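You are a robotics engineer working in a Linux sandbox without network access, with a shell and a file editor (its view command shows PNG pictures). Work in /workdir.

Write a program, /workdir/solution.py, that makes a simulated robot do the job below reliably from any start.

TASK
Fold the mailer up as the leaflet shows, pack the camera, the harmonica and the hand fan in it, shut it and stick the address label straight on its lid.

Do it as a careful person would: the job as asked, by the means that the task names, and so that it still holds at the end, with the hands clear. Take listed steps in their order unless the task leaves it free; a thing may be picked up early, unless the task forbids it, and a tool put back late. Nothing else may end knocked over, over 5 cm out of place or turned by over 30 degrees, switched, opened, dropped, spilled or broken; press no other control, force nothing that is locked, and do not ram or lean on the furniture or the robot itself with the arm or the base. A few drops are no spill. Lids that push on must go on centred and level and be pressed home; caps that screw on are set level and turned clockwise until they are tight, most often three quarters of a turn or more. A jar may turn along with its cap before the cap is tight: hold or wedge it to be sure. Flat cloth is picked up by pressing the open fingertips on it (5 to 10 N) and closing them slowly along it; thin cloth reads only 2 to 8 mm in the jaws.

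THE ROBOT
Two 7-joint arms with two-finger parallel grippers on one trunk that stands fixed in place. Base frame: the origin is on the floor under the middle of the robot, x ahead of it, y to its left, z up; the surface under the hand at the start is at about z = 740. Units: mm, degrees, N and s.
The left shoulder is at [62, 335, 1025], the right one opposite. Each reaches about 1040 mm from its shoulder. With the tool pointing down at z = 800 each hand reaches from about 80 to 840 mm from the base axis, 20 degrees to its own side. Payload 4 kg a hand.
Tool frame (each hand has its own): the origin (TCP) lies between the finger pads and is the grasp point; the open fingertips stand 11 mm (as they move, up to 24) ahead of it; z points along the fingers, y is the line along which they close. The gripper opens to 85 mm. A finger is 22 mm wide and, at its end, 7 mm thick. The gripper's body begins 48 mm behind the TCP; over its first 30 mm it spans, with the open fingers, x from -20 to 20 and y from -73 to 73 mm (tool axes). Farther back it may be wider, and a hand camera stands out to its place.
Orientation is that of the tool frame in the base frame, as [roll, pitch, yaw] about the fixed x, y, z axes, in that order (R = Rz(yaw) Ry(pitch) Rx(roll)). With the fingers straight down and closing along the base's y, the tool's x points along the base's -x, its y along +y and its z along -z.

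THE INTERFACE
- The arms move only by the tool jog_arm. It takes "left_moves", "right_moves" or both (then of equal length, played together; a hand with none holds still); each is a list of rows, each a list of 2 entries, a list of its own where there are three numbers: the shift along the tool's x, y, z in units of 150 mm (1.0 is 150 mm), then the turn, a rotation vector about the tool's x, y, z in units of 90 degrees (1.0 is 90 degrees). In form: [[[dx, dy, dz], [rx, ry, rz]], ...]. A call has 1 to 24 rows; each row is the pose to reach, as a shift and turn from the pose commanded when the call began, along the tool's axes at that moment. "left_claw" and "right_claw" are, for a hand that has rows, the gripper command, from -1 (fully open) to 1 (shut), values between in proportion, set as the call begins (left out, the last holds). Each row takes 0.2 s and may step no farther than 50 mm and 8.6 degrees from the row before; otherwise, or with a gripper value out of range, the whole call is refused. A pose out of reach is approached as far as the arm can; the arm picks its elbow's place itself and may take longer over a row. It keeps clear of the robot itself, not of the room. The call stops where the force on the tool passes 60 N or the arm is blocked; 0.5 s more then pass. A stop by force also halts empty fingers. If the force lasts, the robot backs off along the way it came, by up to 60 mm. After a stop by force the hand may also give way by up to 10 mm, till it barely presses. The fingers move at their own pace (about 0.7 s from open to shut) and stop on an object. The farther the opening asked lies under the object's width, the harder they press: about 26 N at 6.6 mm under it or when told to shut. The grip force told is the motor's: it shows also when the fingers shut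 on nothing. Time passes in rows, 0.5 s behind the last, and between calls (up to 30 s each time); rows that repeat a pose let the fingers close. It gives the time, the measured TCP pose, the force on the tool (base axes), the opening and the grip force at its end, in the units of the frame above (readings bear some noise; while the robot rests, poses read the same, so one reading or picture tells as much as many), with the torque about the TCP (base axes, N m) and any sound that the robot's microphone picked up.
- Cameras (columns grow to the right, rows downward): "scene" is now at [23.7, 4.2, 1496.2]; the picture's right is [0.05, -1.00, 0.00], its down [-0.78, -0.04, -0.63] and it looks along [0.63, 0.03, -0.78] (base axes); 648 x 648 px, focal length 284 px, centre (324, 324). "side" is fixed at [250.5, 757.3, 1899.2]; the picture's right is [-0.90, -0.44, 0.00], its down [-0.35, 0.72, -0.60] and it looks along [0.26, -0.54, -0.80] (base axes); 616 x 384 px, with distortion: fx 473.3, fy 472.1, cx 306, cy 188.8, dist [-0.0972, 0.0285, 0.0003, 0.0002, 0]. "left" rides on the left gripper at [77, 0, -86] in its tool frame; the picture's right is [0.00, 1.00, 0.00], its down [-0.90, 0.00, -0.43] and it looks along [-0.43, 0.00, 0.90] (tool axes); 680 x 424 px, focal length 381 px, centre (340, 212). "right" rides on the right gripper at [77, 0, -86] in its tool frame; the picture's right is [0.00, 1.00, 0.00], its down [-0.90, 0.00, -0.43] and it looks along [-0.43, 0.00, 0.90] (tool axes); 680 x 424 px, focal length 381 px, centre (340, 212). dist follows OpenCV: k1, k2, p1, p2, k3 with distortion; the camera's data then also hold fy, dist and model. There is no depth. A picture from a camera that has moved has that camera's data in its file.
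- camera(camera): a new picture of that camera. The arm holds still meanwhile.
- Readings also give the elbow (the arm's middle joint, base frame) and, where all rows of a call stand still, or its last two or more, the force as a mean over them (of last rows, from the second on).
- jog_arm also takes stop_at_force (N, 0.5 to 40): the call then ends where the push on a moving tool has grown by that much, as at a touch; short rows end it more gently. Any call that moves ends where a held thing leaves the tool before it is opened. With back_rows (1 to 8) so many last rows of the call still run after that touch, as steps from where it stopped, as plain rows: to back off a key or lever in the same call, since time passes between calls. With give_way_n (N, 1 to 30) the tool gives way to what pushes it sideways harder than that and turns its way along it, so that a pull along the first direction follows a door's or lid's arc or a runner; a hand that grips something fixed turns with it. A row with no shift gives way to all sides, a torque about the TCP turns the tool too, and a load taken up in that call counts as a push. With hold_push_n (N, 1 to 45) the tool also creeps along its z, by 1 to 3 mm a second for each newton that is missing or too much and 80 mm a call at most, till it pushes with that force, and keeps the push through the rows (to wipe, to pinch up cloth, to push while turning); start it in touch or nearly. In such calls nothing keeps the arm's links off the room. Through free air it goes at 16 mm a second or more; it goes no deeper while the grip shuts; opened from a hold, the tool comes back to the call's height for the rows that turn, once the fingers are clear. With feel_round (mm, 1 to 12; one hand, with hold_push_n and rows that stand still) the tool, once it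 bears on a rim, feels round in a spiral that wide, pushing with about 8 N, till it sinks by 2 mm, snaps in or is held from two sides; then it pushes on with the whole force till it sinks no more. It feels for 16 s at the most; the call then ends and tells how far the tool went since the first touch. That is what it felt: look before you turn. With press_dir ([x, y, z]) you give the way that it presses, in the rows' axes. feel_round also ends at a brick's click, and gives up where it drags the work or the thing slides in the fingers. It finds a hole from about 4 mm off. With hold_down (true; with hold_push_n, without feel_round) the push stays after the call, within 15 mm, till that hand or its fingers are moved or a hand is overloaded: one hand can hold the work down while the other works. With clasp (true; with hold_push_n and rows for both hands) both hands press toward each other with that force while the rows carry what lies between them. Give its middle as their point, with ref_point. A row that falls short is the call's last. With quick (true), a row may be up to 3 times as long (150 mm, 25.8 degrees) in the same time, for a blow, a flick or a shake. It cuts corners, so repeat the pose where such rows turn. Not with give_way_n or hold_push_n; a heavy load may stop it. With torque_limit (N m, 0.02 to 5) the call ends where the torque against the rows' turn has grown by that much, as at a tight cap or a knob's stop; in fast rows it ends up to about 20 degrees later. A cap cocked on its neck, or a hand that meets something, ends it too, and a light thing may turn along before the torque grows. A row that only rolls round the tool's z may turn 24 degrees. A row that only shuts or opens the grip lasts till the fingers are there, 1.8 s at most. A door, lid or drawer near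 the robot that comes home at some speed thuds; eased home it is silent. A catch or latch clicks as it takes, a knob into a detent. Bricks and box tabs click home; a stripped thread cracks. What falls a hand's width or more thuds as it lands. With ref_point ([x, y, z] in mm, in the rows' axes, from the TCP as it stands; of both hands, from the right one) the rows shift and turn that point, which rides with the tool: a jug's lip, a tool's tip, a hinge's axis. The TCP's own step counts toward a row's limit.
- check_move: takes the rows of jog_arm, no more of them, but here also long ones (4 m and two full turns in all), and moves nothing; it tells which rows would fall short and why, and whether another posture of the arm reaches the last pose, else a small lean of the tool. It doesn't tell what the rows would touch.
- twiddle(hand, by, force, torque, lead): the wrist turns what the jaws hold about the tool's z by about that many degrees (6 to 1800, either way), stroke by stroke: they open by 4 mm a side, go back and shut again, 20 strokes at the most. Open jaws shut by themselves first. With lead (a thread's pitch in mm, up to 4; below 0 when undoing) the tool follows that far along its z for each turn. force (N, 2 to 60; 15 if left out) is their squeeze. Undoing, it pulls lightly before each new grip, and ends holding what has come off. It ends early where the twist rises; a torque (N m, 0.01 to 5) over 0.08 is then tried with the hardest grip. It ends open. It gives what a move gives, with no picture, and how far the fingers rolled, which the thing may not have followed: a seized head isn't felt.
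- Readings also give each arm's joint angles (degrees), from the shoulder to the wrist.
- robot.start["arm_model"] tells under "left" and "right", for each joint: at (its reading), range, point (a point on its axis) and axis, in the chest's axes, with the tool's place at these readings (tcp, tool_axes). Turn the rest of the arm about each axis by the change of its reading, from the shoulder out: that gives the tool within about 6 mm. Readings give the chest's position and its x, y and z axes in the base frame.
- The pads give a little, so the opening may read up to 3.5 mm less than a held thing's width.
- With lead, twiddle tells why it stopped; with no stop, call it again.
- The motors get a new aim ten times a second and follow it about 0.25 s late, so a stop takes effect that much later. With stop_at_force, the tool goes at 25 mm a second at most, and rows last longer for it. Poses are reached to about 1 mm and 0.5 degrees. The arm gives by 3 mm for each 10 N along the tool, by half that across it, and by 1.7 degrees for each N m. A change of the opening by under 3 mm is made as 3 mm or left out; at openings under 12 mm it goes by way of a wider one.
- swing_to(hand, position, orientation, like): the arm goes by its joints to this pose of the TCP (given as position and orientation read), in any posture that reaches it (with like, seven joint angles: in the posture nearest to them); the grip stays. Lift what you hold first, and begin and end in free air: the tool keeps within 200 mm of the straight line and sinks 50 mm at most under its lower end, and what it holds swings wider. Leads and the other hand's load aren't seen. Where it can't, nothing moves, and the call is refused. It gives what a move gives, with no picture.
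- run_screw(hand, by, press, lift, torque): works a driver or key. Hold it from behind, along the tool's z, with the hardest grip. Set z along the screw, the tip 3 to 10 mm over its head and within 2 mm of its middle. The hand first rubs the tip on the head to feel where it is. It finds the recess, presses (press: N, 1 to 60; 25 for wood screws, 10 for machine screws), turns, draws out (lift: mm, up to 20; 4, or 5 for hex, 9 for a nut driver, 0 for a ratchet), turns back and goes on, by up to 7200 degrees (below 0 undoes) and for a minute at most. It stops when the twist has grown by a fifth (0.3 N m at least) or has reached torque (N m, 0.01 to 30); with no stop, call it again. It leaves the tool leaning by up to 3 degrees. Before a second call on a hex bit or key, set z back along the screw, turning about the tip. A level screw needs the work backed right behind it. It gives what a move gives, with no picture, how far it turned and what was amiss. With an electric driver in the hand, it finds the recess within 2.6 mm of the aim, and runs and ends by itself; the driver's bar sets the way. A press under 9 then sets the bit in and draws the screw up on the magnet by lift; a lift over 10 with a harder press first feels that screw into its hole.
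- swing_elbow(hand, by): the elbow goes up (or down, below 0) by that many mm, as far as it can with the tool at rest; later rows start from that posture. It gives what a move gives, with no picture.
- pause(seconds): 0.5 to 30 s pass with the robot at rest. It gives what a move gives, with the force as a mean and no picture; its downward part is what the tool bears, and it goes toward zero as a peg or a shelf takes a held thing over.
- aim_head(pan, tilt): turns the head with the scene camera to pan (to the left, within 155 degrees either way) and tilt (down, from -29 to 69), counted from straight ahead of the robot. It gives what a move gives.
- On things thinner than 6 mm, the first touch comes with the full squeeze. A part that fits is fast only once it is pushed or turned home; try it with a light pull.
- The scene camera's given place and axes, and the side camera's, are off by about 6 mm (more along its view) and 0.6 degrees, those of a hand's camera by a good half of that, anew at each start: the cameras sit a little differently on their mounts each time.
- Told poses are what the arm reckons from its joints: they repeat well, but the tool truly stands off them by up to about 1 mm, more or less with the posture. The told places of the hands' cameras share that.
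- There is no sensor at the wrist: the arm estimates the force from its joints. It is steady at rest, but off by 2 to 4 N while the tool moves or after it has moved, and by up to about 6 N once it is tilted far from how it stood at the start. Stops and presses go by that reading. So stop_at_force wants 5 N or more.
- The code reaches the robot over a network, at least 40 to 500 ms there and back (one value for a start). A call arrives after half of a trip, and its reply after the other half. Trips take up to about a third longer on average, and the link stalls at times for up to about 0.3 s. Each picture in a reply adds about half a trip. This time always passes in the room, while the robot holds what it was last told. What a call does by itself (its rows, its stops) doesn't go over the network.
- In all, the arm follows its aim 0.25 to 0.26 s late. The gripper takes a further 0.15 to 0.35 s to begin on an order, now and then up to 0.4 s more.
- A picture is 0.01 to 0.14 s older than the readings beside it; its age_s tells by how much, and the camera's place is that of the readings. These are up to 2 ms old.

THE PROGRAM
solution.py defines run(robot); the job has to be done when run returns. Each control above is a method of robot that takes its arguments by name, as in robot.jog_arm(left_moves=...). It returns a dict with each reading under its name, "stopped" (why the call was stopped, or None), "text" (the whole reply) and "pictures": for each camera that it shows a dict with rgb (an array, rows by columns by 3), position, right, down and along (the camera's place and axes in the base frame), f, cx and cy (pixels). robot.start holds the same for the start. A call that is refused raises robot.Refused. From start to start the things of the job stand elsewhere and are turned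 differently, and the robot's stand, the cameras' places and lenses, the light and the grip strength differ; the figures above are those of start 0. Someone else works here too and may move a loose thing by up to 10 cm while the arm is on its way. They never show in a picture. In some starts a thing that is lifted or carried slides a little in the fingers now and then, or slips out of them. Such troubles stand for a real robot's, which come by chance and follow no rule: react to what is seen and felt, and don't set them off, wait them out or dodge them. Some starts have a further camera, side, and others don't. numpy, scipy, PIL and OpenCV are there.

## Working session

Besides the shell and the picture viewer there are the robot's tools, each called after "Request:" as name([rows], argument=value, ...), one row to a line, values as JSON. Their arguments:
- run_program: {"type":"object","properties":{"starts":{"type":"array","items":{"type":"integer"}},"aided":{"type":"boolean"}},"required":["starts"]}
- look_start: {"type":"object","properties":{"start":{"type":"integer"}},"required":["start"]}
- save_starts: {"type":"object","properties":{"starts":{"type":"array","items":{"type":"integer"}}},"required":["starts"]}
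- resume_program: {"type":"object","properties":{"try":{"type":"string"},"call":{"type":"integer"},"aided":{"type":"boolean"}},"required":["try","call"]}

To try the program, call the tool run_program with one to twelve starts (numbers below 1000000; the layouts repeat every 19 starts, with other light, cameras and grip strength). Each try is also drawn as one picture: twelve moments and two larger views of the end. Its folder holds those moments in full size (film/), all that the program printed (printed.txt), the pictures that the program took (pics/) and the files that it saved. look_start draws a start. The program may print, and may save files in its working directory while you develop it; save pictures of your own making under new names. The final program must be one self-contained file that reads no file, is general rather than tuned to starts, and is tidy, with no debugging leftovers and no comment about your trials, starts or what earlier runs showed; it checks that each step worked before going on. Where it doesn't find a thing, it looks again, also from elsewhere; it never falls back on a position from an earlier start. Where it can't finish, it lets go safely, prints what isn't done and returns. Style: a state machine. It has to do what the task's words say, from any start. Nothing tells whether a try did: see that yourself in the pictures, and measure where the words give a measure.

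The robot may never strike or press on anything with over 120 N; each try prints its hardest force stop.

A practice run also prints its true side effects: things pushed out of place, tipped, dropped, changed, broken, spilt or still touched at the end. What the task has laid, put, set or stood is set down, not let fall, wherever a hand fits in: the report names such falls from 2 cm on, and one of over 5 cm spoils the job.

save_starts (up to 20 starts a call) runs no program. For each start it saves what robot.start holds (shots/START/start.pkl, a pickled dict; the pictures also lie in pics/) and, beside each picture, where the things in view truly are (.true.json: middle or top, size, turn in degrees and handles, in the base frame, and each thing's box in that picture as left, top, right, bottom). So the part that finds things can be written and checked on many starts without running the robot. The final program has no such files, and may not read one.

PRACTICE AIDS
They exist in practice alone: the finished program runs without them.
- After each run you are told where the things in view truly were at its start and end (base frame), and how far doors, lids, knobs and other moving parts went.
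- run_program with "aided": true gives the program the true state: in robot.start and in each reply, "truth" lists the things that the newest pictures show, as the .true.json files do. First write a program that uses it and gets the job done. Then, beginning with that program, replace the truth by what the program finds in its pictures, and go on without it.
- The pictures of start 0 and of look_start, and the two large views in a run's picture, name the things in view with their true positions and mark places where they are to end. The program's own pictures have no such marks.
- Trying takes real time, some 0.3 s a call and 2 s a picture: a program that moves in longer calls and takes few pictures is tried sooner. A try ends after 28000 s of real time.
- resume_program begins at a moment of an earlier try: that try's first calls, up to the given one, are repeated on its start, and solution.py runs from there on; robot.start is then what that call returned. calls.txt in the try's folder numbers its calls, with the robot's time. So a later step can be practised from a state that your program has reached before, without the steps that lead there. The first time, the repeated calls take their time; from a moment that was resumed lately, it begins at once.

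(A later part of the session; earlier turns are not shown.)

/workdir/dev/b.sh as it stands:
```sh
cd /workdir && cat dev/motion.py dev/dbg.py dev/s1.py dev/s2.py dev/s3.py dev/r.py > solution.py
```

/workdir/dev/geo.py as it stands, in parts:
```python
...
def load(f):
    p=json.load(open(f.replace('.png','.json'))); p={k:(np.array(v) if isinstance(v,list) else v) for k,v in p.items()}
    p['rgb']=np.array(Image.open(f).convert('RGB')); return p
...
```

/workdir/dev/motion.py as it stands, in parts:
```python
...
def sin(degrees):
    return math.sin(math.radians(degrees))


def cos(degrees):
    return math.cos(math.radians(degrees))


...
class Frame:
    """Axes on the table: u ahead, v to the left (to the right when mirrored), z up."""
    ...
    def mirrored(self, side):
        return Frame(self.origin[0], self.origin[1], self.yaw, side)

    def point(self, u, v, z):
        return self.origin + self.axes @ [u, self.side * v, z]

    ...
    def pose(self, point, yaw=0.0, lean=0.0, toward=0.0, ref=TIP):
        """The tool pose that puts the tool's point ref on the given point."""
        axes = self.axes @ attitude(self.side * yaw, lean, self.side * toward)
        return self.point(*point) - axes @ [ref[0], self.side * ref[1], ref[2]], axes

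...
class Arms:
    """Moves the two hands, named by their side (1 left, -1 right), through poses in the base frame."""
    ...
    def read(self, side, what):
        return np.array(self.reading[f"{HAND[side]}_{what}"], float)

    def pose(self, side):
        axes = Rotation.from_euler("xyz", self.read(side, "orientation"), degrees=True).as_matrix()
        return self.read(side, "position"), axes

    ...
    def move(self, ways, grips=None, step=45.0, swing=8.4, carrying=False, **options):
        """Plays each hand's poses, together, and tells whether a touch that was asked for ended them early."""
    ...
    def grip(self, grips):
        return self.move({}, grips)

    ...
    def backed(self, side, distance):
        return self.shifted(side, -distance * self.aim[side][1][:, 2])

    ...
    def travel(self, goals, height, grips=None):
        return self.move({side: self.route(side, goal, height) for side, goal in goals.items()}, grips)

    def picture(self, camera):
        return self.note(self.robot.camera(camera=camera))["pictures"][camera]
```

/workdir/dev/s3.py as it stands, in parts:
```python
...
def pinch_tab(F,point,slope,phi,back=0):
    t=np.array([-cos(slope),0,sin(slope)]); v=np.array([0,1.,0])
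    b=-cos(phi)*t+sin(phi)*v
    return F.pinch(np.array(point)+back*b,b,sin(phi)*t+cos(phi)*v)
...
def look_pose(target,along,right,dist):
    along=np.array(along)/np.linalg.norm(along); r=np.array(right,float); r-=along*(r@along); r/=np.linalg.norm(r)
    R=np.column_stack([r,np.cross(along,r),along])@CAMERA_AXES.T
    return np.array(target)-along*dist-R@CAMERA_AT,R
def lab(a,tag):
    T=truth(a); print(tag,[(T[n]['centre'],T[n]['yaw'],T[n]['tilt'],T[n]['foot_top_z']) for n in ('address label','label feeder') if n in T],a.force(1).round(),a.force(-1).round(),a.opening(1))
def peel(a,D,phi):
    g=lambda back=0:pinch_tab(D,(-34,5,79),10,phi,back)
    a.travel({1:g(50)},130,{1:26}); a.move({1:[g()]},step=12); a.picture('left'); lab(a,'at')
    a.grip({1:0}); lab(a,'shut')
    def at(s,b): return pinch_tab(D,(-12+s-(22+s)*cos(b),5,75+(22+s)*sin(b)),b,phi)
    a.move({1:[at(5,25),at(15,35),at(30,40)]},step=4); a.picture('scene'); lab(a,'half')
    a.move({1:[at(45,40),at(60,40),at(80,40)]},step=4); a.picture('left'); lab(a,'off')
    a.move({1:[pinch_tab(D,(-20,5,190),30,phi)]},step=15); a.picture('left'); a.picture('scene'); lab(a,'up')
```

```bash
cd /workdir; cat dev/mock.py dev/clear.py dev/kin.py dev/mont.py dev/lay.py; ls runs | tail -8; cat runs/056*/calls.txt | tail -25
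```

```text
"""Dry run: echoes poses, reports reach / clearance problems."""
import sys,pickle,numpy as np,math
sys.path.insert(0,'/workdir/dev')
from kin import Arm
from scipy.spatial.transform import Rotation as Rot
from scipy.spatial import cKDTree
def reach(w): return math.sqrt(57.5**2-(w/2-5.7)**2)-33
def cloud(W):
    t=reach(W); P=[]
    for z,hw,hx in [(t,W/2+7.3,11),(t-9,W/2+7.3,11),(t-18,W/2+7.3,11),(t-34,W/2+20,13),(t-50,W/2+32-W/12,14),(-48,50+W*.27,20),(-64,62+W*.13,20),(-78,58+W*.17,20)]:
        P+=[(x,y,z) for x in (-hx,hx) for y in ([-hw,hw,-W/2,W/2] if z>-20 else np.linspace(-hw,hw,7))]
    for z in range(-50,-320,-20):
        r=37 if z>-140 else 46
        P+=[(r*math.cos(a),r*math.sin(a),z) for a in np.arange(0,6.28,.52)]
    P+=[(x,y,z) for x in (55,78,100) for y in (-21,21) for z in (-115,-80)]
    P+=[(85,y,z) for y in (-45,0,45) for z in (-150,-175,-200)]
    return np.array(P)
class Mock:
    class Refused(Exception): pass
    def __init__(s,start=18,quiet=False):
        s.start=pickle.load(open(f'/workdir/shots/{start}/start.pkl','rb')); s.t=0; s.arm={h:Arm(h) for h in ('left','right')}
        s.p={h:np.array(s.start[h+'_position']) for h in s.arm}; s.R={h:Rot.from_euler('xyz',s.start[h+'_orientation'],degrees=True).as_matrix() for h in s.arm}
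        s.q={h:np.radians(s.start[h+'_joint angles']) for h in s.arm}; s.W={h:85 for h in s.arm}; s.log=[]; s.quiet=quiet; s.obst=[]
    def reply(s):
        r={'t':s.t,'stopped':None,'text':'','pictures':{c:None for c in ('scene','left','right','side')},'truth':[]}
        for h in s.arm:
            r.update({h+'_position':s.p[h],h+'_orientation':Rot.from_matrix(s.R[h]).as_euler('xyz',degrees=True),h+'_contact_force':[0,0,0],h+'_moment':[0,0,0],h+'_grip_width':s.W[h],h+'_gripper_force':0,h+'_joint angles':np.degrees(s.q[h])})
        return r
    def camera(s,camera): return s.reply()
    def pause(s,seconds): s.t+=seconds; return s.reply()
    def aim_head(s,**k): return s.reply()
    def swing_to(s,hand,position,orientation,like=None):
        s.p[hand]=np.array(position); s.R[hand]=Rot.from_euler('xyz',orientation,degrees=True).as_matrix()
        s.q[hand]=s.arm[hand].ik(s.p[hand],s.R[hand],np.radians(like))[0]; return s.reply()
    def jog_arm(s,**k):
        base={h:(s.p[h].copy(),s.R[h].copy()) for h in s.arm}; bad={}
        def flag(key,val,worse=max): bad[key]=round(worse(val,bad.get(key,val)))
        for h in s.arm:
            if h+'_claw' in k: s.W[h]=(1-k[h+'_claw'])*42.5
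        n=len(k.get('left_moves') or k['right_moves']); assert n<=24
        for i in range(n):
            for h in s.arm:
                if h+'_moves' not in k: continue
                d,r=k[h+'_moves'][i]; p=base[h][0]+base[h][1]@np.array(d)*150; R=base[h][1]@Rot.from_rotvec(np.array(r)*90,degrees=True).as_matrix()
                assert np.linalg.norm(p-s.p[h])<50.01 and Rot.from_matrix(R.T@s.R[h]).magnitude()<np.radians(8.61)
                s.p[h],s.R[h]=p,R
                w=p-309.5*R[:,2]; sp=np.linalg.norm(w-[62,335 if h=='left' else -335,1025])
                if sp<262: flag(h+' near',sp,min)
                if sp>712: flag(h+' far',sp)
                if w[0]<175 and abs(w[1])<400 and w[2]<1150: flag(h+' chest x',w[0],min)
                s.q[h],e=s.arm[h].ik(p,R,s.q[h],25)
                if e>3: flag(h+' ik '+str(np.where(np.minimum(s.q[h]-s.arm[h].lo,s.arm[h].hi-s.q[h])<.01)[0]+1),e)
                if abs(s.q[h][5])<np.radians(8): flag(h+' wrist straight',abs(np.degrees(s.q[h][5])),min)
            C={h:s.p[h]+cloud(s.W[h])@s.R[h].T for h in s.arm}
            d=cKDTree(C['left']).query(C['right'])[0].min()
            if d<22: flag('hands',d,min)
            for h in s.arm:
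                if h+'_moves' not in k: continue
                z=C[h][24:,2].min()-740
                if z<8: flag(h+' body low',z,min)
                for name,f in s.obst:
                    c=f(C[h])
                    if c<8: flag(h+' '+name,c,min)
        s.t+=n*.2+.5
        if bad:
            s.log.append(bad)
            if not s.quiet: print('   !!',bad)
        return s.reply()
if __name__=='__main__':
    ns={'MOCK':1}; src=open('/workdir/solution.py').read()
    src+='''
def tr(a,tag='',joints=False): print(tag,end='; ')
_tb=[None]
def true_box(a): return BOX
def locate(a): return BOX
'''
    exec(src,ns); ns['BOX']=ns['Frame'](*map(float,sys.argv[1].split(',')))
    m=Mock(); a=ns['Arms'](m); ns['home'](a); m.start=m.reply(); ns['run'](m); print('t',m.t)
"""hand vs mailer clearance (offline)"""
import numpy as np,math,cv2
exec(open('/workdir/dev/motion.py').read())
OUT={'front':[(-131.5,-100),(-64,-100),(-64,100),(-131.5,100)],'back':[(64,-100),(133,-100),(133,100),(64,100)],
'lid':[(133,-92.4),(257.3,-92.4),(257.3,92.4),(133,92.4)],'flap':[(257.3,-87.5),(305,-87.5),(320,-70),(320,70),(305,87.5),(257.3,87.5)],
'front_ear':[(-67,100),(-131,100),(-128.5,136),(-115,160.3),(-67,160.3)],'back_ear':[(67,100),(131,100),(128.5,136),(115,160.3),(67,160.3)],
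'wing':[(135,92.4),(137,101),(149,122),(160,133),(188.5,152.4),(230,152.4),(251,92.4)],
'outer':[(-65.5,103.2),(65.5,103.2),(65.5,172.3),(-65.5,172.3)],'inner':[(-58.4,179.2),(58.4,179.2),(58.4,246.5),(-58.4,246.5)]}
def grid(poly,st=4):
    p=np.array(poly,np.float32); lo,hi=p.min(0),p.max(0)
    g=[(u,v) for u in np.linspace(lo[0],hi[0],int((hi[0]-lo[0])/st)+2) for v in np.linspace(lo[1],hi[1],int((hi[1]-lo[1])/st)+2) if cv2.pointPolygonTest(p,(float(u),float(v)),True)>-1]
    return np.c_[np.array(g),np.full(len(g),1.5)]
GR={k:grid(v) for k,v in OUT.items()}
def sdf(P,W):
    """approximate signed distance of tool-frame points to the hand"""
    t=tip_reach(W); x,y,z=np.abs(P[:,0]),np.abs(P[:,1]),P[:,2]
    zs=[-78,-64,-48,t-50,t-34,t-18,t]
    hw=np.interp(z,zs,[58+W*.17,62+W*.13,50+W*.27,W/2+32-W/12,W/2+20,W/2+7.3,W/2+7.3]); hx=np.interp(z,zs,[20,20,20,14,13,11,11])
    inner=np.interp(z,[-48.1,-48,t-37.5,t],[-99,4,W/2,W/2])
    def box(*d):
        d=np.array(d); return np.linalg.norm(np.maximum(d,0),axis=0)+np.minimum(d.max(0),0)
    f=box(x-hx,np.maximum((y-hw)*.85,inner-y),np.maximum(z-t,-80-z))
    b=box(np.hypot(x,y)-np.where(z>-140,37,46),np.maximum(z+50,-320-z))
    c=box(np.abs(P[:,0]-77.5)-22.5,y-21,np.abs(z+97.5)-17.5)
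    w=box(np.abs(P[:,0]-55)-30,y-45,np.abs(z+175)-25)
    return np.min([f,b,c,w],0)
def clearance(F,pose,W,angles,lim=10,skip=()):
    o={}
    for k,g in GR.items():
        for m in ((1,-1) if k in ('front_ear','back_ear','wing','outer','inner') else (1,)):
            an=dict(angles) if m==1 else {**angles,**{n[2:]:v for n,v in angles.items() if n.startswith('o_')}}
            Q=folded(k,g,an)*[1,m*F.side,1]@F.axes.T+F.origin
            d=sdf((Q-pose[0])@pose[1],W).min(); n=('' if m==1 else 'o_')+k
            if d<lim and n not in skip: o[n]=round(d)
    return o
import pickle,numpy as np,math
from scipy.spatial.transform import Rotation as Rot
AM=pickle.load(open('/workdir/shots/0/start.pkl','rb'))['arm_model']
def rod(a,t):
    K=np.array([[0,-a[2],a[1]],[a[2],0,-a[0]],[-a[1],a[0],0]]); return np.eye(3)+math.sin(t)*K+(1-math.cos(t))*K@K
class Arm:
    def __init__(s,h):
        m=AM[h]; s.h=h; s.at=np.radians(m['at']); s.lo,s.hi=np.radians(m['range']).T
        s.pt=np.array(m['point'])+[0,0,1025]; s.ax=np.array(m['axis']); s.ax/=np.linalg.norm(s.ax,axis=1)[:,None]
        s.tcp=np.array(m['tcp'])+[0,0,1025]; s.R0=np.array(m['tool_axes']).T
    def fk(s,q):
        R=np.eye(3); t=np.zeros(3); P=[];A=[]
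        for i in range(7):
            P.append(R@s.pt[i]+t); A.append(R@s.ax[i])
            Ri=rod(s.ax[i],q[i]-s.at[i]); t=t+R@(s.pt[i]-Ri@s.pt[i]); R=R@Ri
        return R@s.tcp+t,R@s.R0,np.array(P),np.array(A)
    def ik(s,p,R,q,it=60):
        q=q.copy()
        for _ in range(it):
            x,Rx,P,A=s.fk(q)
            e=np.r_[(p-x)/300,Rot.from_matrix(R@Rx.T).as_rotvec()]
            J=np.vstack([np.cross(A,x-P).T/300,A.T])
            m=np.radians(20); g=np.maximum(0,s.lo+m-q)-np.maximum(0,q-s.hi+m)
            if np.linalg.norm(e)<1e-3 and _>3: break
            Jp=J.T@np.linalg.inv(J@J.T+1e-3*np.eye(6))
            dq=Jp@e+(np.eye(7)-Jp@J)@g*0.3
            dq*=min(1,0.2/np.abs(dq).max()); q=np.clip(q+dq,s.lo,s.hi)
        return q,np.linalg.norm(e)*300
if __name__=='__main__':
    a=Arm('right'); x,R,P,A=a.fk(np.radians([39.8, 48.2, 52.1, 117.8, -57.4, 44.3, -123.6])); print(x,P[3])
    print(np.linalg.norm(P[3]-P[1]),np.linalg.norm(P[5]-P[3]),np.linalg.norm(x-P[5]))
import sys
from PIL import Image, ImageDraw
def mont(files,out,cols=2,scale=1.0,flip=False):
    ims=[Image.open(f).convert('RGB') for f in files]
    if flip: ims=[m.rotate(180) for m in ims]
    w=int(max(m.width for m in ims)*scale); h=int(max(m.height for m in ims)*scale)
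    W=Image.new('RGB',(w*cols,h*((len(ims)+cols-1)//cols)))
    for i,(m,f) in enumerate(zip(ims,files)):
        m=m.resize((int(m.width*scale),int(m.height*scale)),Image.LANCZOS); ImageDraw.Draw(m).text((3,3),f.split('/')[-1],fill=(255,255,0))
        W.paste(m,((i%cols)*w,(i//cols)*h))
    W.save(out)
if __name__=='__main__':
    mont(sys.argv[5:],sys.argv[1],int(sys.argv[2]),float(sys.argv[3]),sys.argv[4]=='1')
import pickle,numpy as np,cv2
from PIL import Image
k=0.3
W=Image.new('RGB',(4*420,5*270))
for s in range(19):
    p=pickle.load(open(f'shots/{s}/start.pkl','rb'))['pictures']['scene']
    xx,yy=np.meshgrid(1100-np.arange(270)/k,700-np.arange(420)/k,indexing='ij')
    P=np.stack([xx,yy,np.full_like(xx,740)],-1)-p['position']
    d=P@p['along']; x=p['cx']+p['f']*(P@p['right'])/d-.5; y=p['cy']+p['f']*(P@p['down'])/d-.5
    im=cv2.remap(p['rgb'],x.astype('f4'),y.astype('f4'),cv2.INTER_LINEAR)
    for X in (300,500,700,900): cv2.line(im,(0,int((1100-X)*k)),(420,int((1100-X)*k)),(255,255,0) if X==500 else (120,120,120))
    for Y in (-250,0,250): cv2.line(im,(int((700-Y)*k),0),(int((700-Y)*k),270),(255,255,0) if Y==0 else (120,120,120))
    cv2.putText(im,str(s),(5,20),0,.7,(255,0,0),2)
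    W.paste(Image.fromarray(im),((s%4)*420,(s//4)*270))
W.save('v/a.png')
050_start18
051_start18
052_start18
053_start18
054_start18
055_start18
056_start18
057_start18
1 4.6 s jog_arm
2 6.3 s jog_arm
3 7.6 s jog_arm
4 7.8 s camera
5 11.9 s jog_arm
6 12.8 s jog_arm
7 13.7 s jog_arm
8 14.8 s jog_arm
9 16.1 s jog_arm
10 17.4 s jog_arm
11 18.6 s jog_arm
12 19.9 s jog_arm
13 21.0 s jog_arm
14 21.2 s camera
15 22.2 s jog_arm
16 23.1 s jog_arm
17 24.0 s jog_arm
18 24.9 s jog_arm
19 25.9 s jog_arm
20 27.4 s jog_arm
21 29.1 s jog_arm
22 29.3 s camera
```

View /workdir/start0/pics/000_scene.png

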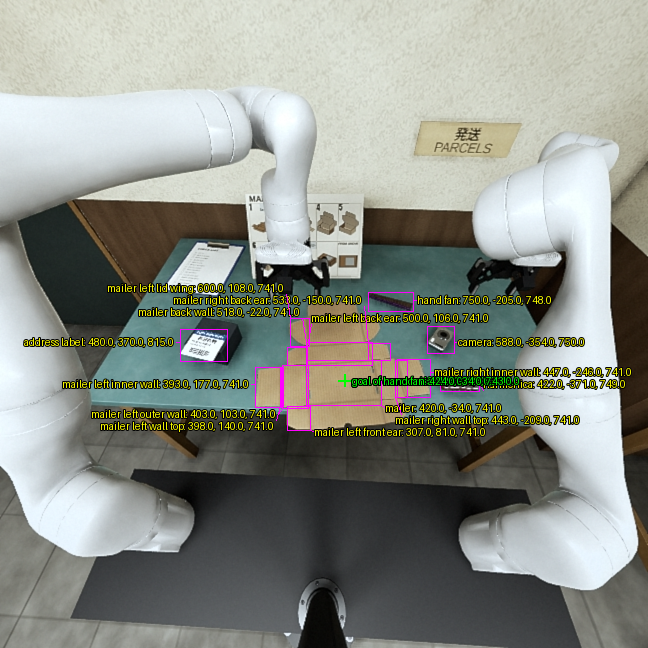

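```bash
cd /workdir; ls runs/056*/ runs/056*/pics runs/056*/film; cat runs/056*/printed.txt | tail -30 | cut -c1-200; cat shots/18/pics/000_scene.true.json | python3 -c "
import json,sys
d=json.load(sys.stdin)
for t in (d if isinstance(d,list) else d.get('things',d)):
    if 'mailer' not in t['name'] or t['name']=='mailer': print(t)
"
```

```text
runs/056_start18/:
calls.txt
film
film.png
log.jsonl
pics
printed.txt
solution.py

runs/056_start18/film:
00_0s.png
01_6s.png
02_6s.png
03_12s.png
04_12s.png
05_17s.png
06_17s.png
07_23s.png
08_23s.png
09_29s.png
10_29s.png
11_29s.png

runs/056_start18/pics:
000_left.json
000_left.png
000_right.json
000_right.png
000_scene.json
000_scene.png
000_side.json
000_side.png
005_left.json
005_left.png
017_left.json
017_left.png
027_left.json
027_left.png
shut [469.0, 398.0, 815.0] [814.0, 817.0] [507.0, 401.0, 777.0] [-4.  4. -1.] 0.4
90 [470.0, 398.0, 830.0] [814.0, 846.0] [507.0, 401.0, 777.0] [-6.  2.  2.] 0.4
5 [470.0, 398.0, 831.0] [814.0, 848.0] [507.0, 401.0, 777.0] [-3.  1. -3.] 0.4
10 [470.0, 398.0, 832.0] [814.0, 850.0] [507.0, 401.0, 777.0] [-5.  1. -4.] 0.4
20 [470.0, 398.0, 835.0] [814.0, 855.0] [507.0, 401.0, 777.0] [-7.  1. -3.] 0.4
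35 [477.0, 399.0, 838.0] [815.0, 861.0] [507.0, 401.0, 777.0] [-3.  1.  0.] 0.4
50 [482.0, 399.0, 841.0] [815.0, 866.0] [507.0, 401.0, 777.0] [-3.  2. -1.] 0.4
65 [488.0, 399.0, 843.0] [815.0, 871.0] [507.0, 401.0, 777.0] [-3.  3. -2.] 0.4
80 [496.0, 400.0, 844.0] [815.0, 873.0] [507.0, 401.0, 777.0] [-3.  2. -1.] 0.4
90 [501.0, 401.0, 844.0] [815.0, 873.0] [507.0, 401.0, 777.0] [-4.  2.  0.] 0.4
('up', 2) [501.0, 401.0, 845.0] [815.0, 875.0] [507.0, 401.0, 777.0] [-4.  1. -1.] 0.4
('up', 4) [501.0, 401.0, 846.0] [815.0, 877.0] [507.0, 401.0, 777.0] [-3.  2. -1.] 0.4
('up', 7) [500.0, 401.0, 848.0] [815.0, 880.0] [507.0, 401.0, 777.0] [-3.  3. -2.] 0.4
('up', 10) [500.0, 401.0, 849.0] [815.0, 883.0] [507.0, 401.0, 777.0] [-3.  4. -2.] 0.4
('up', 15) [500.0, 401.0, 851.0] [815.0, 888.0] [507.0, 401.0, 777.0] [-3.  4. -2.] 0.4
('up', 25) [498.0, 401.0, 857.0] [815.0, 898.0] [507.0, 401.0, 777.0] [-3.  2. -1.] 0.4
('up', 40) [490.0, 401.0, 864.0] [815.0, 913.0] [507.0, 401.0, 777.0] [-2.  2. -1.] 0.4
{'name': 'mailer', 'centre': [478.0, 45.0, 741.0], 'size': [206.0, 128.0, 3.0], 'yaw': -92.0, 'tilt': 0, 'foot_top_z': [740.0, 743.0], 'box': [279, 298, 353, 339]}
{'name': 'camera', 'centre': [452.0, -350.0, 750.0], 'size': [92.0, 54.0, 20.0], 'yaw': 123.0, 'tilt': 0, 'foot_top_z': [740.0, 760.0], 'box': [439, 313, 476, 342]}
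{'name': 'harmonica', 'centre': [566.0, -276.0, 749.0], 'size': [102.0, 28.0, 19.0], 'yaw': -61.0, 'tilt': 0, 'foot_top_z': [740.0, 759.0], 'box': [408, 283, 442, 304]}
{'name': 'hand fan', 'centre': [787.0, -295.0, 748.0], 'size': [160.0, 26.0, 17.0], 'yaw': 117.0, 'tilt': 0, 'foot_top_z': [740.0, 757.0], 'box': [399, 235, 433, 253]}
{'name': 'address label', 'centre': [469.0, 398.0, 815.0], 'size': [100.0, 90.0, 0.0], 'yaw': -85.0, 'tilt': 0, 'foot_top_z': [814.0, 816.0], 'box': [164, 290, 207, 319]}
{'name': 'label feeder', 'centre': [507.0, 401.0, 777.0], 'size': [120.0, 118.0, 75.0], 'yaw': -85.0, 'tilt': 0, 'foot_top_z': [740.0, 815.0], 'box': [164, 276, 220, 323]}
```

```bash
cd /workdir; python3 dev/mont.py v/a.png 2 1.0 0 runs/056*/pics/005_left.png runs/056*/pics/017_left.png runs/056*/pics/027_left.png runs/056*/film/11_29s.png; tail -12 runs/056*/solution.py
```

```text
        T=truth(a); t=T.get('address label',{}); f=T.get('label feeder',{}); print(tag,t.get('centre'),t.get('foot_top_z'),f.get('centre'),a.force(1).round(),a.opening(1),*[l for l in a.reading['text'].split('\n') if 'heard' in l])
    a.travel({1:at(0,2,50)},130,{1:22}); a.move({1:[at(0,2)]},step=12); a.grip({1:0}); a.picture('left'); L('shut')
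    a.move({1:[at(0,b) for b in range(10,91,10)]}); L(90)
    for m in (5,10,20,35,50,65,80,90):
        a.move({1:[at(m,90)]},step=3); L(m)
        if a.force(1)[2]<-8: break
    else:
        a.picture('left')
        for up in (2,4,7,10,15,25,40):
            a.move({1:[at(90,90,0,up)]},step=3); L(('up',up))
            if a.force(1)[2]<-8: break
    a.picture('left')
```

View /workdir/v/a.png

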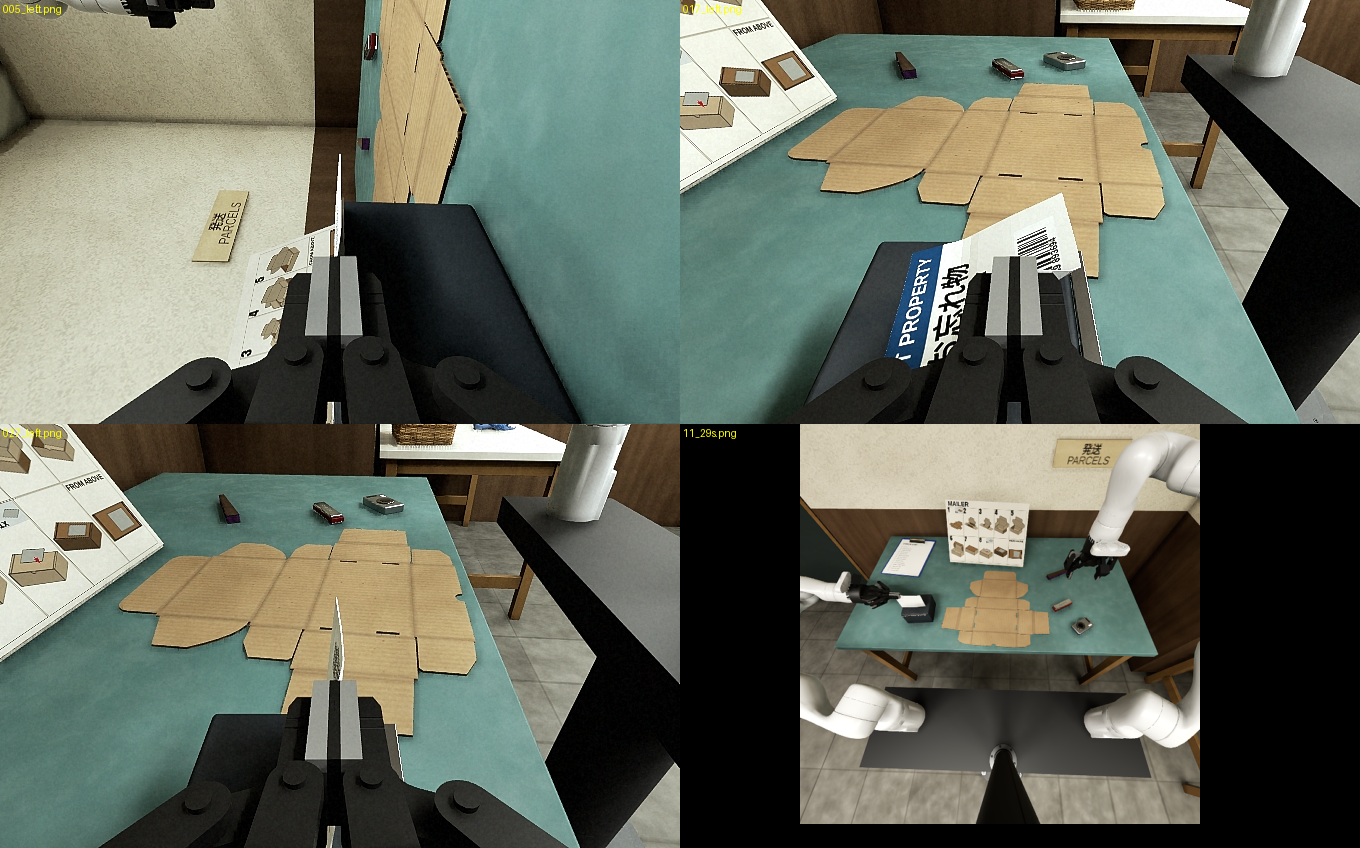

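```bash
cd /workdir; python3 - <<'P'
s=open('dev/s3.py').read()
i=s.index('def peel(')
s=s[:i]+'''def peel(a,D,phi):
    def at(m,b,back=0,up=0): return pinch_tab(D,(15-30*cos(m)-22*cos(b),24,75+30*sin(m)+22*sin(b)+up),b,phi,back)
    a.travel({1:at(0,2,50)},130,{1:22}); a.move({1:[at(0,2)]},step=12); a.grip({1:0})
    a.move({1:[at(0,b) for b in range(10,91,10)]})
    a.move({1:[at(m,90) for m in (5,10,20,35,50,65,80,90)]},step=3); lab(a,'90')
    a.move({1:[at(90,90,0,up) for up in (10,40)]},step=3); lab(a,'40')
    a.move({1:[at(90,90,0,70)]},step=3); a.picture('scene'); lab(a,'70')
'''
open('dev/s3.py','w').write(s)
P
cat > dev/r.py <<'P'
def run(robot):
    a=Arms(robot); D=Frame(469,398,5); phi=100; C=Frame(473,45,2)
    peel(a,D,phi)
    look=look_pose(C.point(0,0,110),C.axes@[0,1,-.25],C.axes@[1,0,0],250)
    a.travel({-1:look},200)
    for b in (90,60,40,20):
        a.move({1:[pinch_tab(C,(-15,24,190),b,phi)]}); a.picture('right'); lab(a,b)
P
sh dev/b.sh; python3 dev/mock.py 473,45,2
```

```text
90 [] [0. 0. 0.] [0. 0. 0.] 0.0
40 [] [0. 0. 0.] [0. 0. 0.] 0.0
70 [] [0. 0. 0.] [0. 0. 0.] 0.0
   !! {'right body low': 6}
90 [] [0. 0. 0.] [0. 0. 0.] 0.0
60 [] [0. 0. 0.] [0. 0. 0.] 0.0
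40 [] [0. 0. 0.] [0. 0. 0.] 0.0
20 [] [0. 0. 0.] [0. 0. 0.] 0.0
t 29.600000000000005
```

```bash
cd /workdir; sed -i 's/C.point(0,0,110),C.axes@\[0,1,-.25\]/C.point(0,0,135),C.axes@[0,1,-.3]/' dev/r.py; sh dev/b.sh; python3 dev/mock.py 473,45,2 | grep '!!'
```

```text
(no output)
```

Request:
resume_program(try="047_start18", call=287, aided=true)

```text
start 18: the program ran to its end; ended at 580 s after 17 calls; force stops 0; side effects: return label is still touched; picture: runs/058_start18/film.png
truly, at the start (base frame, mm): mailer middle [478.0, 45.0, 741.0], turned -92.0 degrees; camera middle [452.0, -350.0, 750.0], turned 123.0 degrees; mailer inside top [482.0, 45.0, 743.0], turned -92.0 degrees; harmonica middle [566.0, -276.0, 749.0], turned -61.0 degrees; hand fan middle [787.0, -295.0, 748.0], turned 117.0 degrees; address label middle [469.0, 398.0, 815.0], turned -85.0 degrees; mailer left wall top middle [485.0, 220.0, 741.0], turned to 0.0 degrees (shut 90.0, open 0.0); mailer left outer wall middle [484.0, 183.0, 741.0], turned to 0.0 degrees (shut 90.0, open 0.0); mailer left inner wall middle [487.0, 258.0, 741.0], turned to 0.0 degrees (shut 90.0, open 0.0); mailer right inner wall middle [470.0, -168.0, 741.0], turned to 0.0 degrees (shut 90.0, open 0.0); mailer left back ear middle [580.0, 170.0, 741.0], turned to 0.0 degrees (shut 90.0, open 0.0); mailer right wall top middle [471.0, -131.0, 741.0], turned to 0.0 degrees (shut 90.0, open 0.0); mailer left front ear middle [386.0, 177.0, 741.0], turned to -0.0 degrees (shut 90.0, open 0.0); label feeder middle [507.0, 401.0, 777.0], turned -85.0 degrees; mailer right outer wall middle [473.0, -93.0, 741.0], turned to 0.0 degrees (shut 90.0, open 0.0); mailer back wall middle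 [577.0, 41.0, 741.0], turned to -0.0 degrees (shut 90.0, open 0.0)
truly, at the end (base frame, mm): mailer middle [473.0, 45.0, 741.0], turned -88.0 degrees; address label middle [490.0, 47.0, 906.0], turned -90.0 degrees; mailer right wall top middle [477.0, -55.0, 811.0], turned to 90.2 degrees (shut 90.0, open 0.0); mailer right lid wing middle [476.0, -44.0, 784.0], turned to 95.3 degrees (shut 90.0, open 0.0); mailer right outer wall middle [477.0, -58.0, 776.0], turned to 89.6 degrees (shut 90.0, open 0.0); mailer right inner wall middle [476.0, -51.0, 776.0], turned to 89.2 degrees (shut 90.0, open 0.0); mailer lid middle [473.0, 46.0, 810.0], turned to 89.3 degrees (shut 90.0, open 0.0); mailer left wall top middle [470.0, 146.0, 811.0], turned to 86.0 degrees (shut 90.0, open 0.0); mailer left lid wing middle [470.0, 135.0, 784.0], turned to 95.0 degrees (shut 90.0, open 0.0); mailer left inner wall middle [470.0, 142.0, 777.0], turned to 93.4 degrees (shut 90.0, open 0.0); mailer tuck flap middle [412.0, 43.0, 779.0], turned to 90.4 degrees (shut 90.0, open 0.0); mailer left outer wall middle [469.0, 149.0, 776.0], turned to 89.6 degrees (shut 90.0, open 0.0); mailer front wall middle [409.0, 43.0, 776.0], turned to 89.2 degrees (shut 90.0, open 0.0); mailer left back ear middle [504.0, 147.0, 774.0], turned to 89.6 degrees (shut 90.0, open 0.0); mailer back wall middle [536.0, 48.0, 776.0], turned to 91.1 degrees (shut 90.0, open 0.0); label feeder middle [507.0, 401.0, 777.0], turned -86.0 degrees
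truly, parts that move: mailer left wall top turns from 90 (shut) to 0 (open) degrees: 0 at the start, 0 to 86 on the way, 86 at the end; mailer left outer wall turns from 90 (shut) to 0 (open) degrees: 0 at the start, 0 to 89.6 on the way, 89.6 at the end; mailer left inner wall turns from 90 (shut) to 0 (open) degrees: 0 at the start, 0 to 93.4 on the way, 93.4 at the end; mailer right inner wall turns from 90 (shut) to 0 (open) degrees: 0 at the start, 0 to 89.2 on the way, 89.2 at the end; mailer left back ear turns from 90 (shut) to 0 (open) degrees: 0 at the start, 0 to 89.6 on the way, 89.6 at the end; mailer right wall top turns from 90 (shut) to 0 (open) degrees: 0 at the start, 0 to 90.2 on the way, 90.2 at the end; mailer left front ear turns from 90 (shut) to 0 (open) degrees: -0 at the start, -0 to -0 on the way, -0 at the end; mailer right outer wall turns from 90 (shut) to 0 (open) degrees: 0 at the start, 0 to 89.6 on the way, 89.6 at the end
90 [([501.0, 401.0, 845.0], -83.0, 33, [815.0, 875.0]), ([507.0, 401.0, 777.0], -86.0, 0, [740.0, 815.0])] [-4.  2.  0.] [-1.  0. -1.] 0.4
40 [([485.0, 401.0, 866.0], -84.0, 88, [818.0, 915.0]), ([507.0, 401.0, 777.0], -86.0, 0, [740.0, 815.0])] [-2.  3. -3.] [-1.  0. -1.] 0.4
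70 [([484.0, 401.0, 897.0], -85.0, 90, [848.0, 945.0]), ([507.0, 401.0, 777.0], -86.0, 0, [740.0, 815.0])] [-3.  2. -1.] [-1.  0. -1.] 0.4
90 [([459.0, 45.0, 889.0], -88.0, 89, [840.0, 937.0]), ([507.0, 401.0, 777.0], -86.0, 0, [740.0, 815.0])] [-4.  2.  0.] [-0. -4.  0.] 0.4
60 [([473.0, 46.0, 891.0], -91.0, 68, [847.0, 936.0]), ([507.0, 401.0, 777.0], -86.0, 0, [740.0, 815.0])] [-2.  1. -1.] [-0. -4. -0.] 0.4
40 [([483.0, 46.0, 898.0], -91.0, 52, [858.0, 937.0]), ([507.0, 401.0, 777.0], -86.0, 0, [740.0, 815.0])] [-3.  1. -1.] [-0. -4. -0.] 0.4
20 [([490.0, 48.0, 906.0], -91.0, 37, [873.0, 938.0]), ([507.0, 401.0, 777.0], -86.0, 0, [740.0, 815.0])] [-3.  2. -0.] [-0. -4.  0.] 0.4
```

```bash
cd /workdir; cat runs/058*/calls.txt | tail -18; python3 dev/mont.py v/a.png 2 1.0 0 $(ls runs/058*/pics/*_right.png | tail -4)
```

```text
287 546.4 s jog_arm
288 550.7 s jog_arm
289 552.4 s jog_arm
290 553.9 s jog_arm
291 558.0 s jog_arm
292 562.2 s jog_arm
293 565.7 s jog_arm
294 568.4 s jog_arm
295 568.5 s camera
296 572.9 s jog_arm
297 575.2 s jog_arm
298 575.4 s camera
299 577.0 s jog_arm
300 577.2 s camera
301 578.5 s jog_arm
302 578.7 s camera
303 580.1 s jog_arm
304 580.3 s camera
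```

View /workdir/v/a.png

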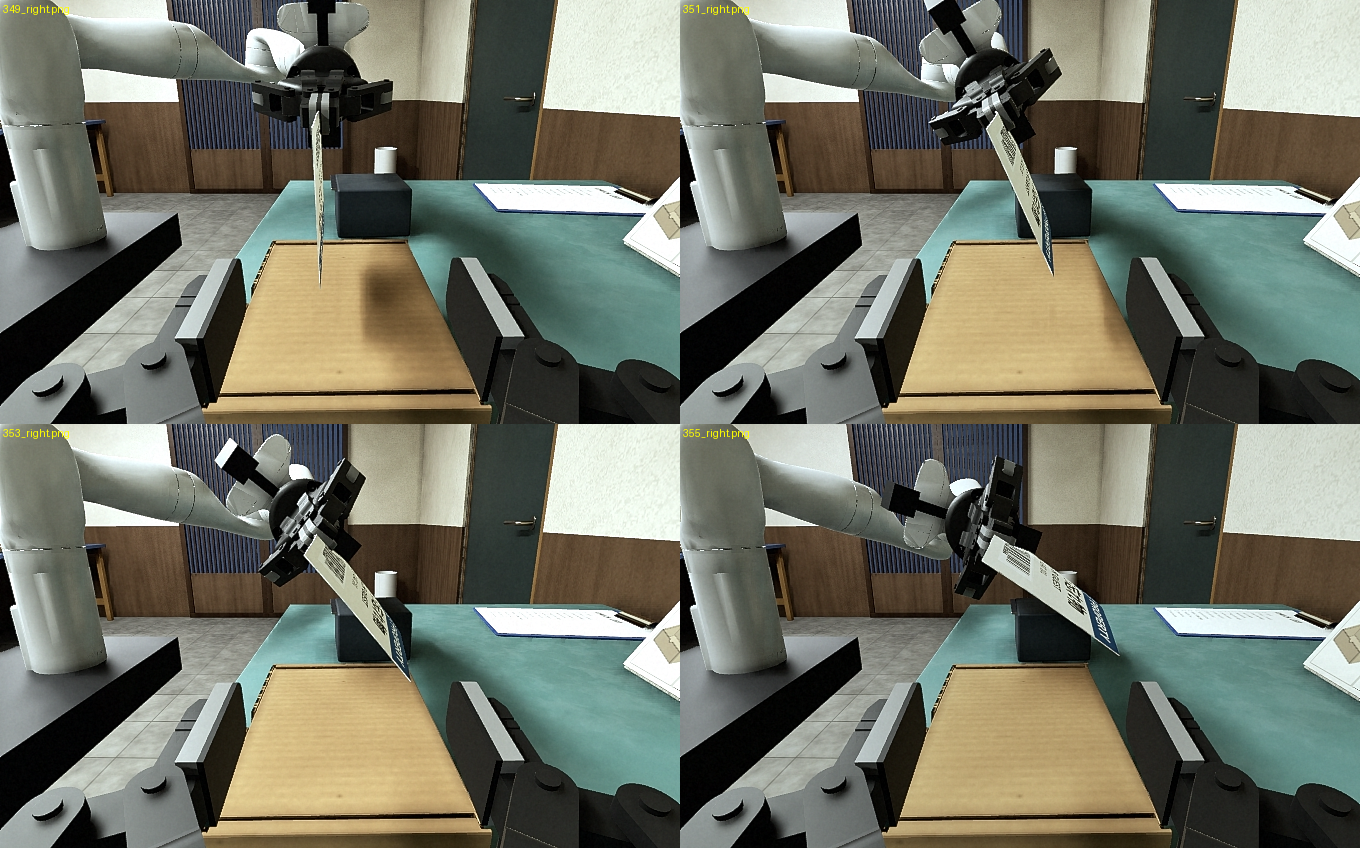

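```bash
cd /workdir; cat >> dev/s3.py <<'P'
def lay(a,C,phi):
    R=C.mirrored(-1)
    at=lambda th,up=0,b=60,back=0:pinch_tab(C,(45-30*cos(th)-52*cos(b),24,72+30*sin(th)+52*sin(b)+up),b,phi,back)
    a.move({1:[pinch_tab(C,(14,24,165),60,phi),pinch_tab(C,(14,24,149),60,phi)]},step=10); a.picture('right'); lab(a,'near')
    a.move({1:[pinch_tab(C,(13,24,146),60,phi),at(45),at(30),at(15),at(3)]},step=3); a.picture('right'); lab(a,'laid')
    dab=lambda z:R.pose((34,5,z),0,25,80)
    a.travel({-1:dab(110)},150,{-1:0}); a.move({-1:[dab(82),dab(73)]},step=5); a.picture('right'); lab(a,'dab')
    a.grip({1:20}); a.picture('right'); lab(a,'open')
    a.move({1:[at(3,back=50)]},step=6); a.picture('right'); lab(a,'out')
    a.move({-1:[dab(110)]}); a.move({-1:[a.backed(-1,60)]}); a.picture('right'); lab(a,'free')
P
cat > dev/r.py <<'P'
def run(robot):
    a=Arms(robot); D=Frame(469,398,5); phi=100; C=Frame(473,45,2)
    if 'MOCK' in globals(): a.travel({-1:look_pose(C.point(0,0,135),C.axes@[0,1,-.3],C.axes@[1,0,0],250),1:pinch_tab(C,(-15,24,190),60,phi)},200); print('go')
    lay(a,C,phi)
P
sh dev/b.sh; python3 dev/mock.py 473,45,2
```

```text
go
near [] [0. 0. 0.] [0. 0. 0.] 85.0
laid [] [0. 0. 0.] [0. 0. 0.] 85.0
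dab [] [0. 0. 0.] [0. 0. 0.] 85.0
open [] [0. 0. 0.] [0. 0. 0.] 20.0
out [] [0. 0. 0.] [0. 0. 0.] 20.0
free [] [0. 0. 0.] [0. 0. 0.] 20.0
t 20.7
```

Request:
resume_program(try="058_start18", call=300, aided=true)

```text
start 18: the program ran to its end; ended at 598 s after 14 calls; force stops 0; side effects: none; picture: runs/059_start18/film.png
truly, at the start (base frame, mm): mailer middle [478.0, 45.0, 741.0], turned -92.0 degrees; camera middle [452.0, -350.0, 750.0], turned 123.0 degrees; mailer inside top [482.0, 45.0, 743.0], turned -92.0 degrees; harmonica middle [566.0, -276.0, 749.0], turned -61.0 degrees; hand fan middle [787.0, -295.0, 748.0], turned 117.0 degrees; address label middle [469.0, 398.0, 815.0], turned -85.0 degrees; mailer left wall top middle [485.0, 220.0, 741.0], turned to 0.0 degrees (shut 90.0, open 0.0); mailer left outer wall middle [484.0, 183.0, 741.0], turned to 0.0 degrees (shut 90.0, open 0.0); mailer left inner wall middle [487.0, 258.0, 741.0], turned to 0.0 degrees (shut 90.0, open 0.0); mailer right inner wall middle [470.0, -168.0, 741.0], turned to 0.0 degrees (shut 90.0, open 0.0); mailer left back ear middle [580.0, 170.0, 741.0], turned to 0.0 degrees (shut 90.0, open 0.0); mailer right wall top middle [471.0, -131.0, 741.0], turned to 0.0 degrees (shut 90.0, open 0.0); mailer left front ear middle [386.0, 177.0, 741.0], turned to -0.0 degrees (shut 90.0, open 0.0); label feeder middle [507.0, 401.0, 777.0], turned -85.0 degrees; mailer right outer wall middle [473.0, -93.0, 741.0], turned to 0.0 degrees (shut 90.0, open 0.0); mailer back wall middle [577.0, 41.0, 741.0], turned to -0.0 degrees (shut 90.0, open 0.0)
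truly, at the end (base frame, mm): mailer middle [473.0, 45.0, 741.0], turned -88.0 degrees; address label middle [482.0, 49.0, 813.0], turned -91.0 degrees; mailer left wall top middle [470.0, 146.0, 811.0], turned to 86.0 degrees (shut 90.0, open 0.0); mailer left lid wing middle [470.0, 135.0, 784.0], turned to 95.0 degrees (shut 90.0, open 0.0); mailer left inner wall middle [470.0, 142.0, 777.0], turned to 93.4 degrees (shut 90.0, open 0.0); mailer left outer wall middle [470.0, 149.0, 776.0], turned to 89.6 degrees (shut 90.0, open 0.0); mailer left back ear middle [504.0, 147.0, 774.0], turned to 89.6 degrees (shut 90.0, open 0.0); mailer lid middle [473.0, 45.0, 810.0], turned to 89.5 degrees (shut 90.0, open 0.0); mailer right wall top middle [477.0, -55.0, 811.0], turned to 90.2 degrees (shut 90.0, open 0.0); mailer tuck flap middle [412.0, 43.0, 778.0], turned to 90.2 degrees (shut 90.0, open 0.0); mailer front wall middle [409.0, 43.0, 776.0], turned to 89.3 degrees (shut 90.0, open 0.0); mailer right lid wing middle [476.0, -44.0, 784.0], turned to 95.2 degrees (shut 90.0, open 0.0); mailer back wall middle [536.0, 48.0, 776.0], turned to 91.0 degrees (shut 90.0, open 0.0); mailer right inner wall middle [477.0, -51.0, 776.0], turned to 89.2 degrees (shut 90.0, open 0.0); mailer right outer wall middle [477.0, -58.0, 776.0], turned to 89.6 degrees (shut 90.0, open 0.0); label feeder middle [507.0, 401.0, 777.0], turned -86.0 degrees
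truly, parts that move: mailer left wall top turns from 90 (shut) to 0 (open) degrees: 0 at the start, 0 to 86 on the way, 86 at the end; mailer left outer wall turns from 90 (shut) to 0 (open) degrees: 0 at the start, 0 to 89.6 on the way, 89.6 at the end; mailer left inner wall turns from 90 (shut) to 0 (open) degrees: 0 at the start, 0 to 93.4 on the way, 93.4 at the end; mailer right inner wall turns from 90 (shut) to 0 (open) degrees: 0 at the start, 0 to 89.2 on the way, 89.2 at the end; mailer left back ear turns from 90 (shut) to 0 (open) degrees: 0 at the start, 0 to 89.6 on the way, 89.6 at the end; mailer right wall top turns from 90 (shut) to 0 (open) degrees: 0 at the start, 0 to 90.2 on the way, 90.2 at the end; mailer left front ear turns from 90 (shut) to 0 (open) degrees: -0 at the start, -0 to -0 on the way, -0 at the end; mailer right outer wall turns from 90 (shut) to 0 (open) degrees: 0 at the start, 0 to 89.6 on the way, 89.6 at the end
near [([499.0, 47.0, 855.0], -89.0, 94, [812.0, 899.0]), ([507.0, 401.0, 777.0], -86.0, 0, [740.0, 815.0])] [-3.  1. -2.] [-0. -4.  0.] 0.4
laid [([490.0, 46.0, 839.0], -85.0, 28, [812.0, 866.0]), ([507.0, 401.0, 777.0], -86.0, 0, [740.0, 815.0])] [-3.  2.  0.] [-0. -4.  0.] 0.4
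dab [([489.0, 47.0, 839.0], -92.0, 39, [812.0, 865.0]), ([507.0, 401.0, 777.0], -86.0, 0, [740.0, 815.0])] [ 0.  1. -3.] [-1. -2.  7.] 0.4
open [([482.0, 49.0, 814.0], -91.0, 1, [811.0, 816.0]), ([507.0, 401.0, 777.0], -86.0, 0, [740.0, 815.0])] [-2.  1. -1.] [-1. -2.  5.] 20.0
out [([482.0, 49.0, 814.0], -91.0, 1, [811.0, 816.0]), ([507.0, 401.0, 777.0], -86.0, 0, [740.0, 815.0])] [-3. -0. -0.] [-0. -2.  5.] 20.0
free [([482.0, 49.0, 813.0], -91.0, 1, [811.0, 816.0]), ([507.0, 401.0, 777.0], -86.0, 0, [740.0, 815.0])] [-3.  1. -0.] [-2. -0.  1.] 20.0
```

```bash
cd /workdir; ls runs | tail -2; cat runs/059*/calls.txt | tail -15; python3 dev/mont.py v/a.png 2 1.0 0 $(ls runs/059*/pics/*_right.png | tail -6)
```

```text
058_start18
059_start18
300 577.2 s camera
301 579.3 s jog_arm
302 579.5 s camera
303 583.6 s jog_arm
304 584.0 s camera
305 588.3 s jog_arm
306 590.6 s jog_arm
307 590.8 s camera
308 592.1 s jog_arm
309 592.3 s camera
310 594.9 s jog_arm
311 595.1 s camera
312 596.1 s jog_arm
313 597.3 s jog_arm
314 597.5 s camera
```

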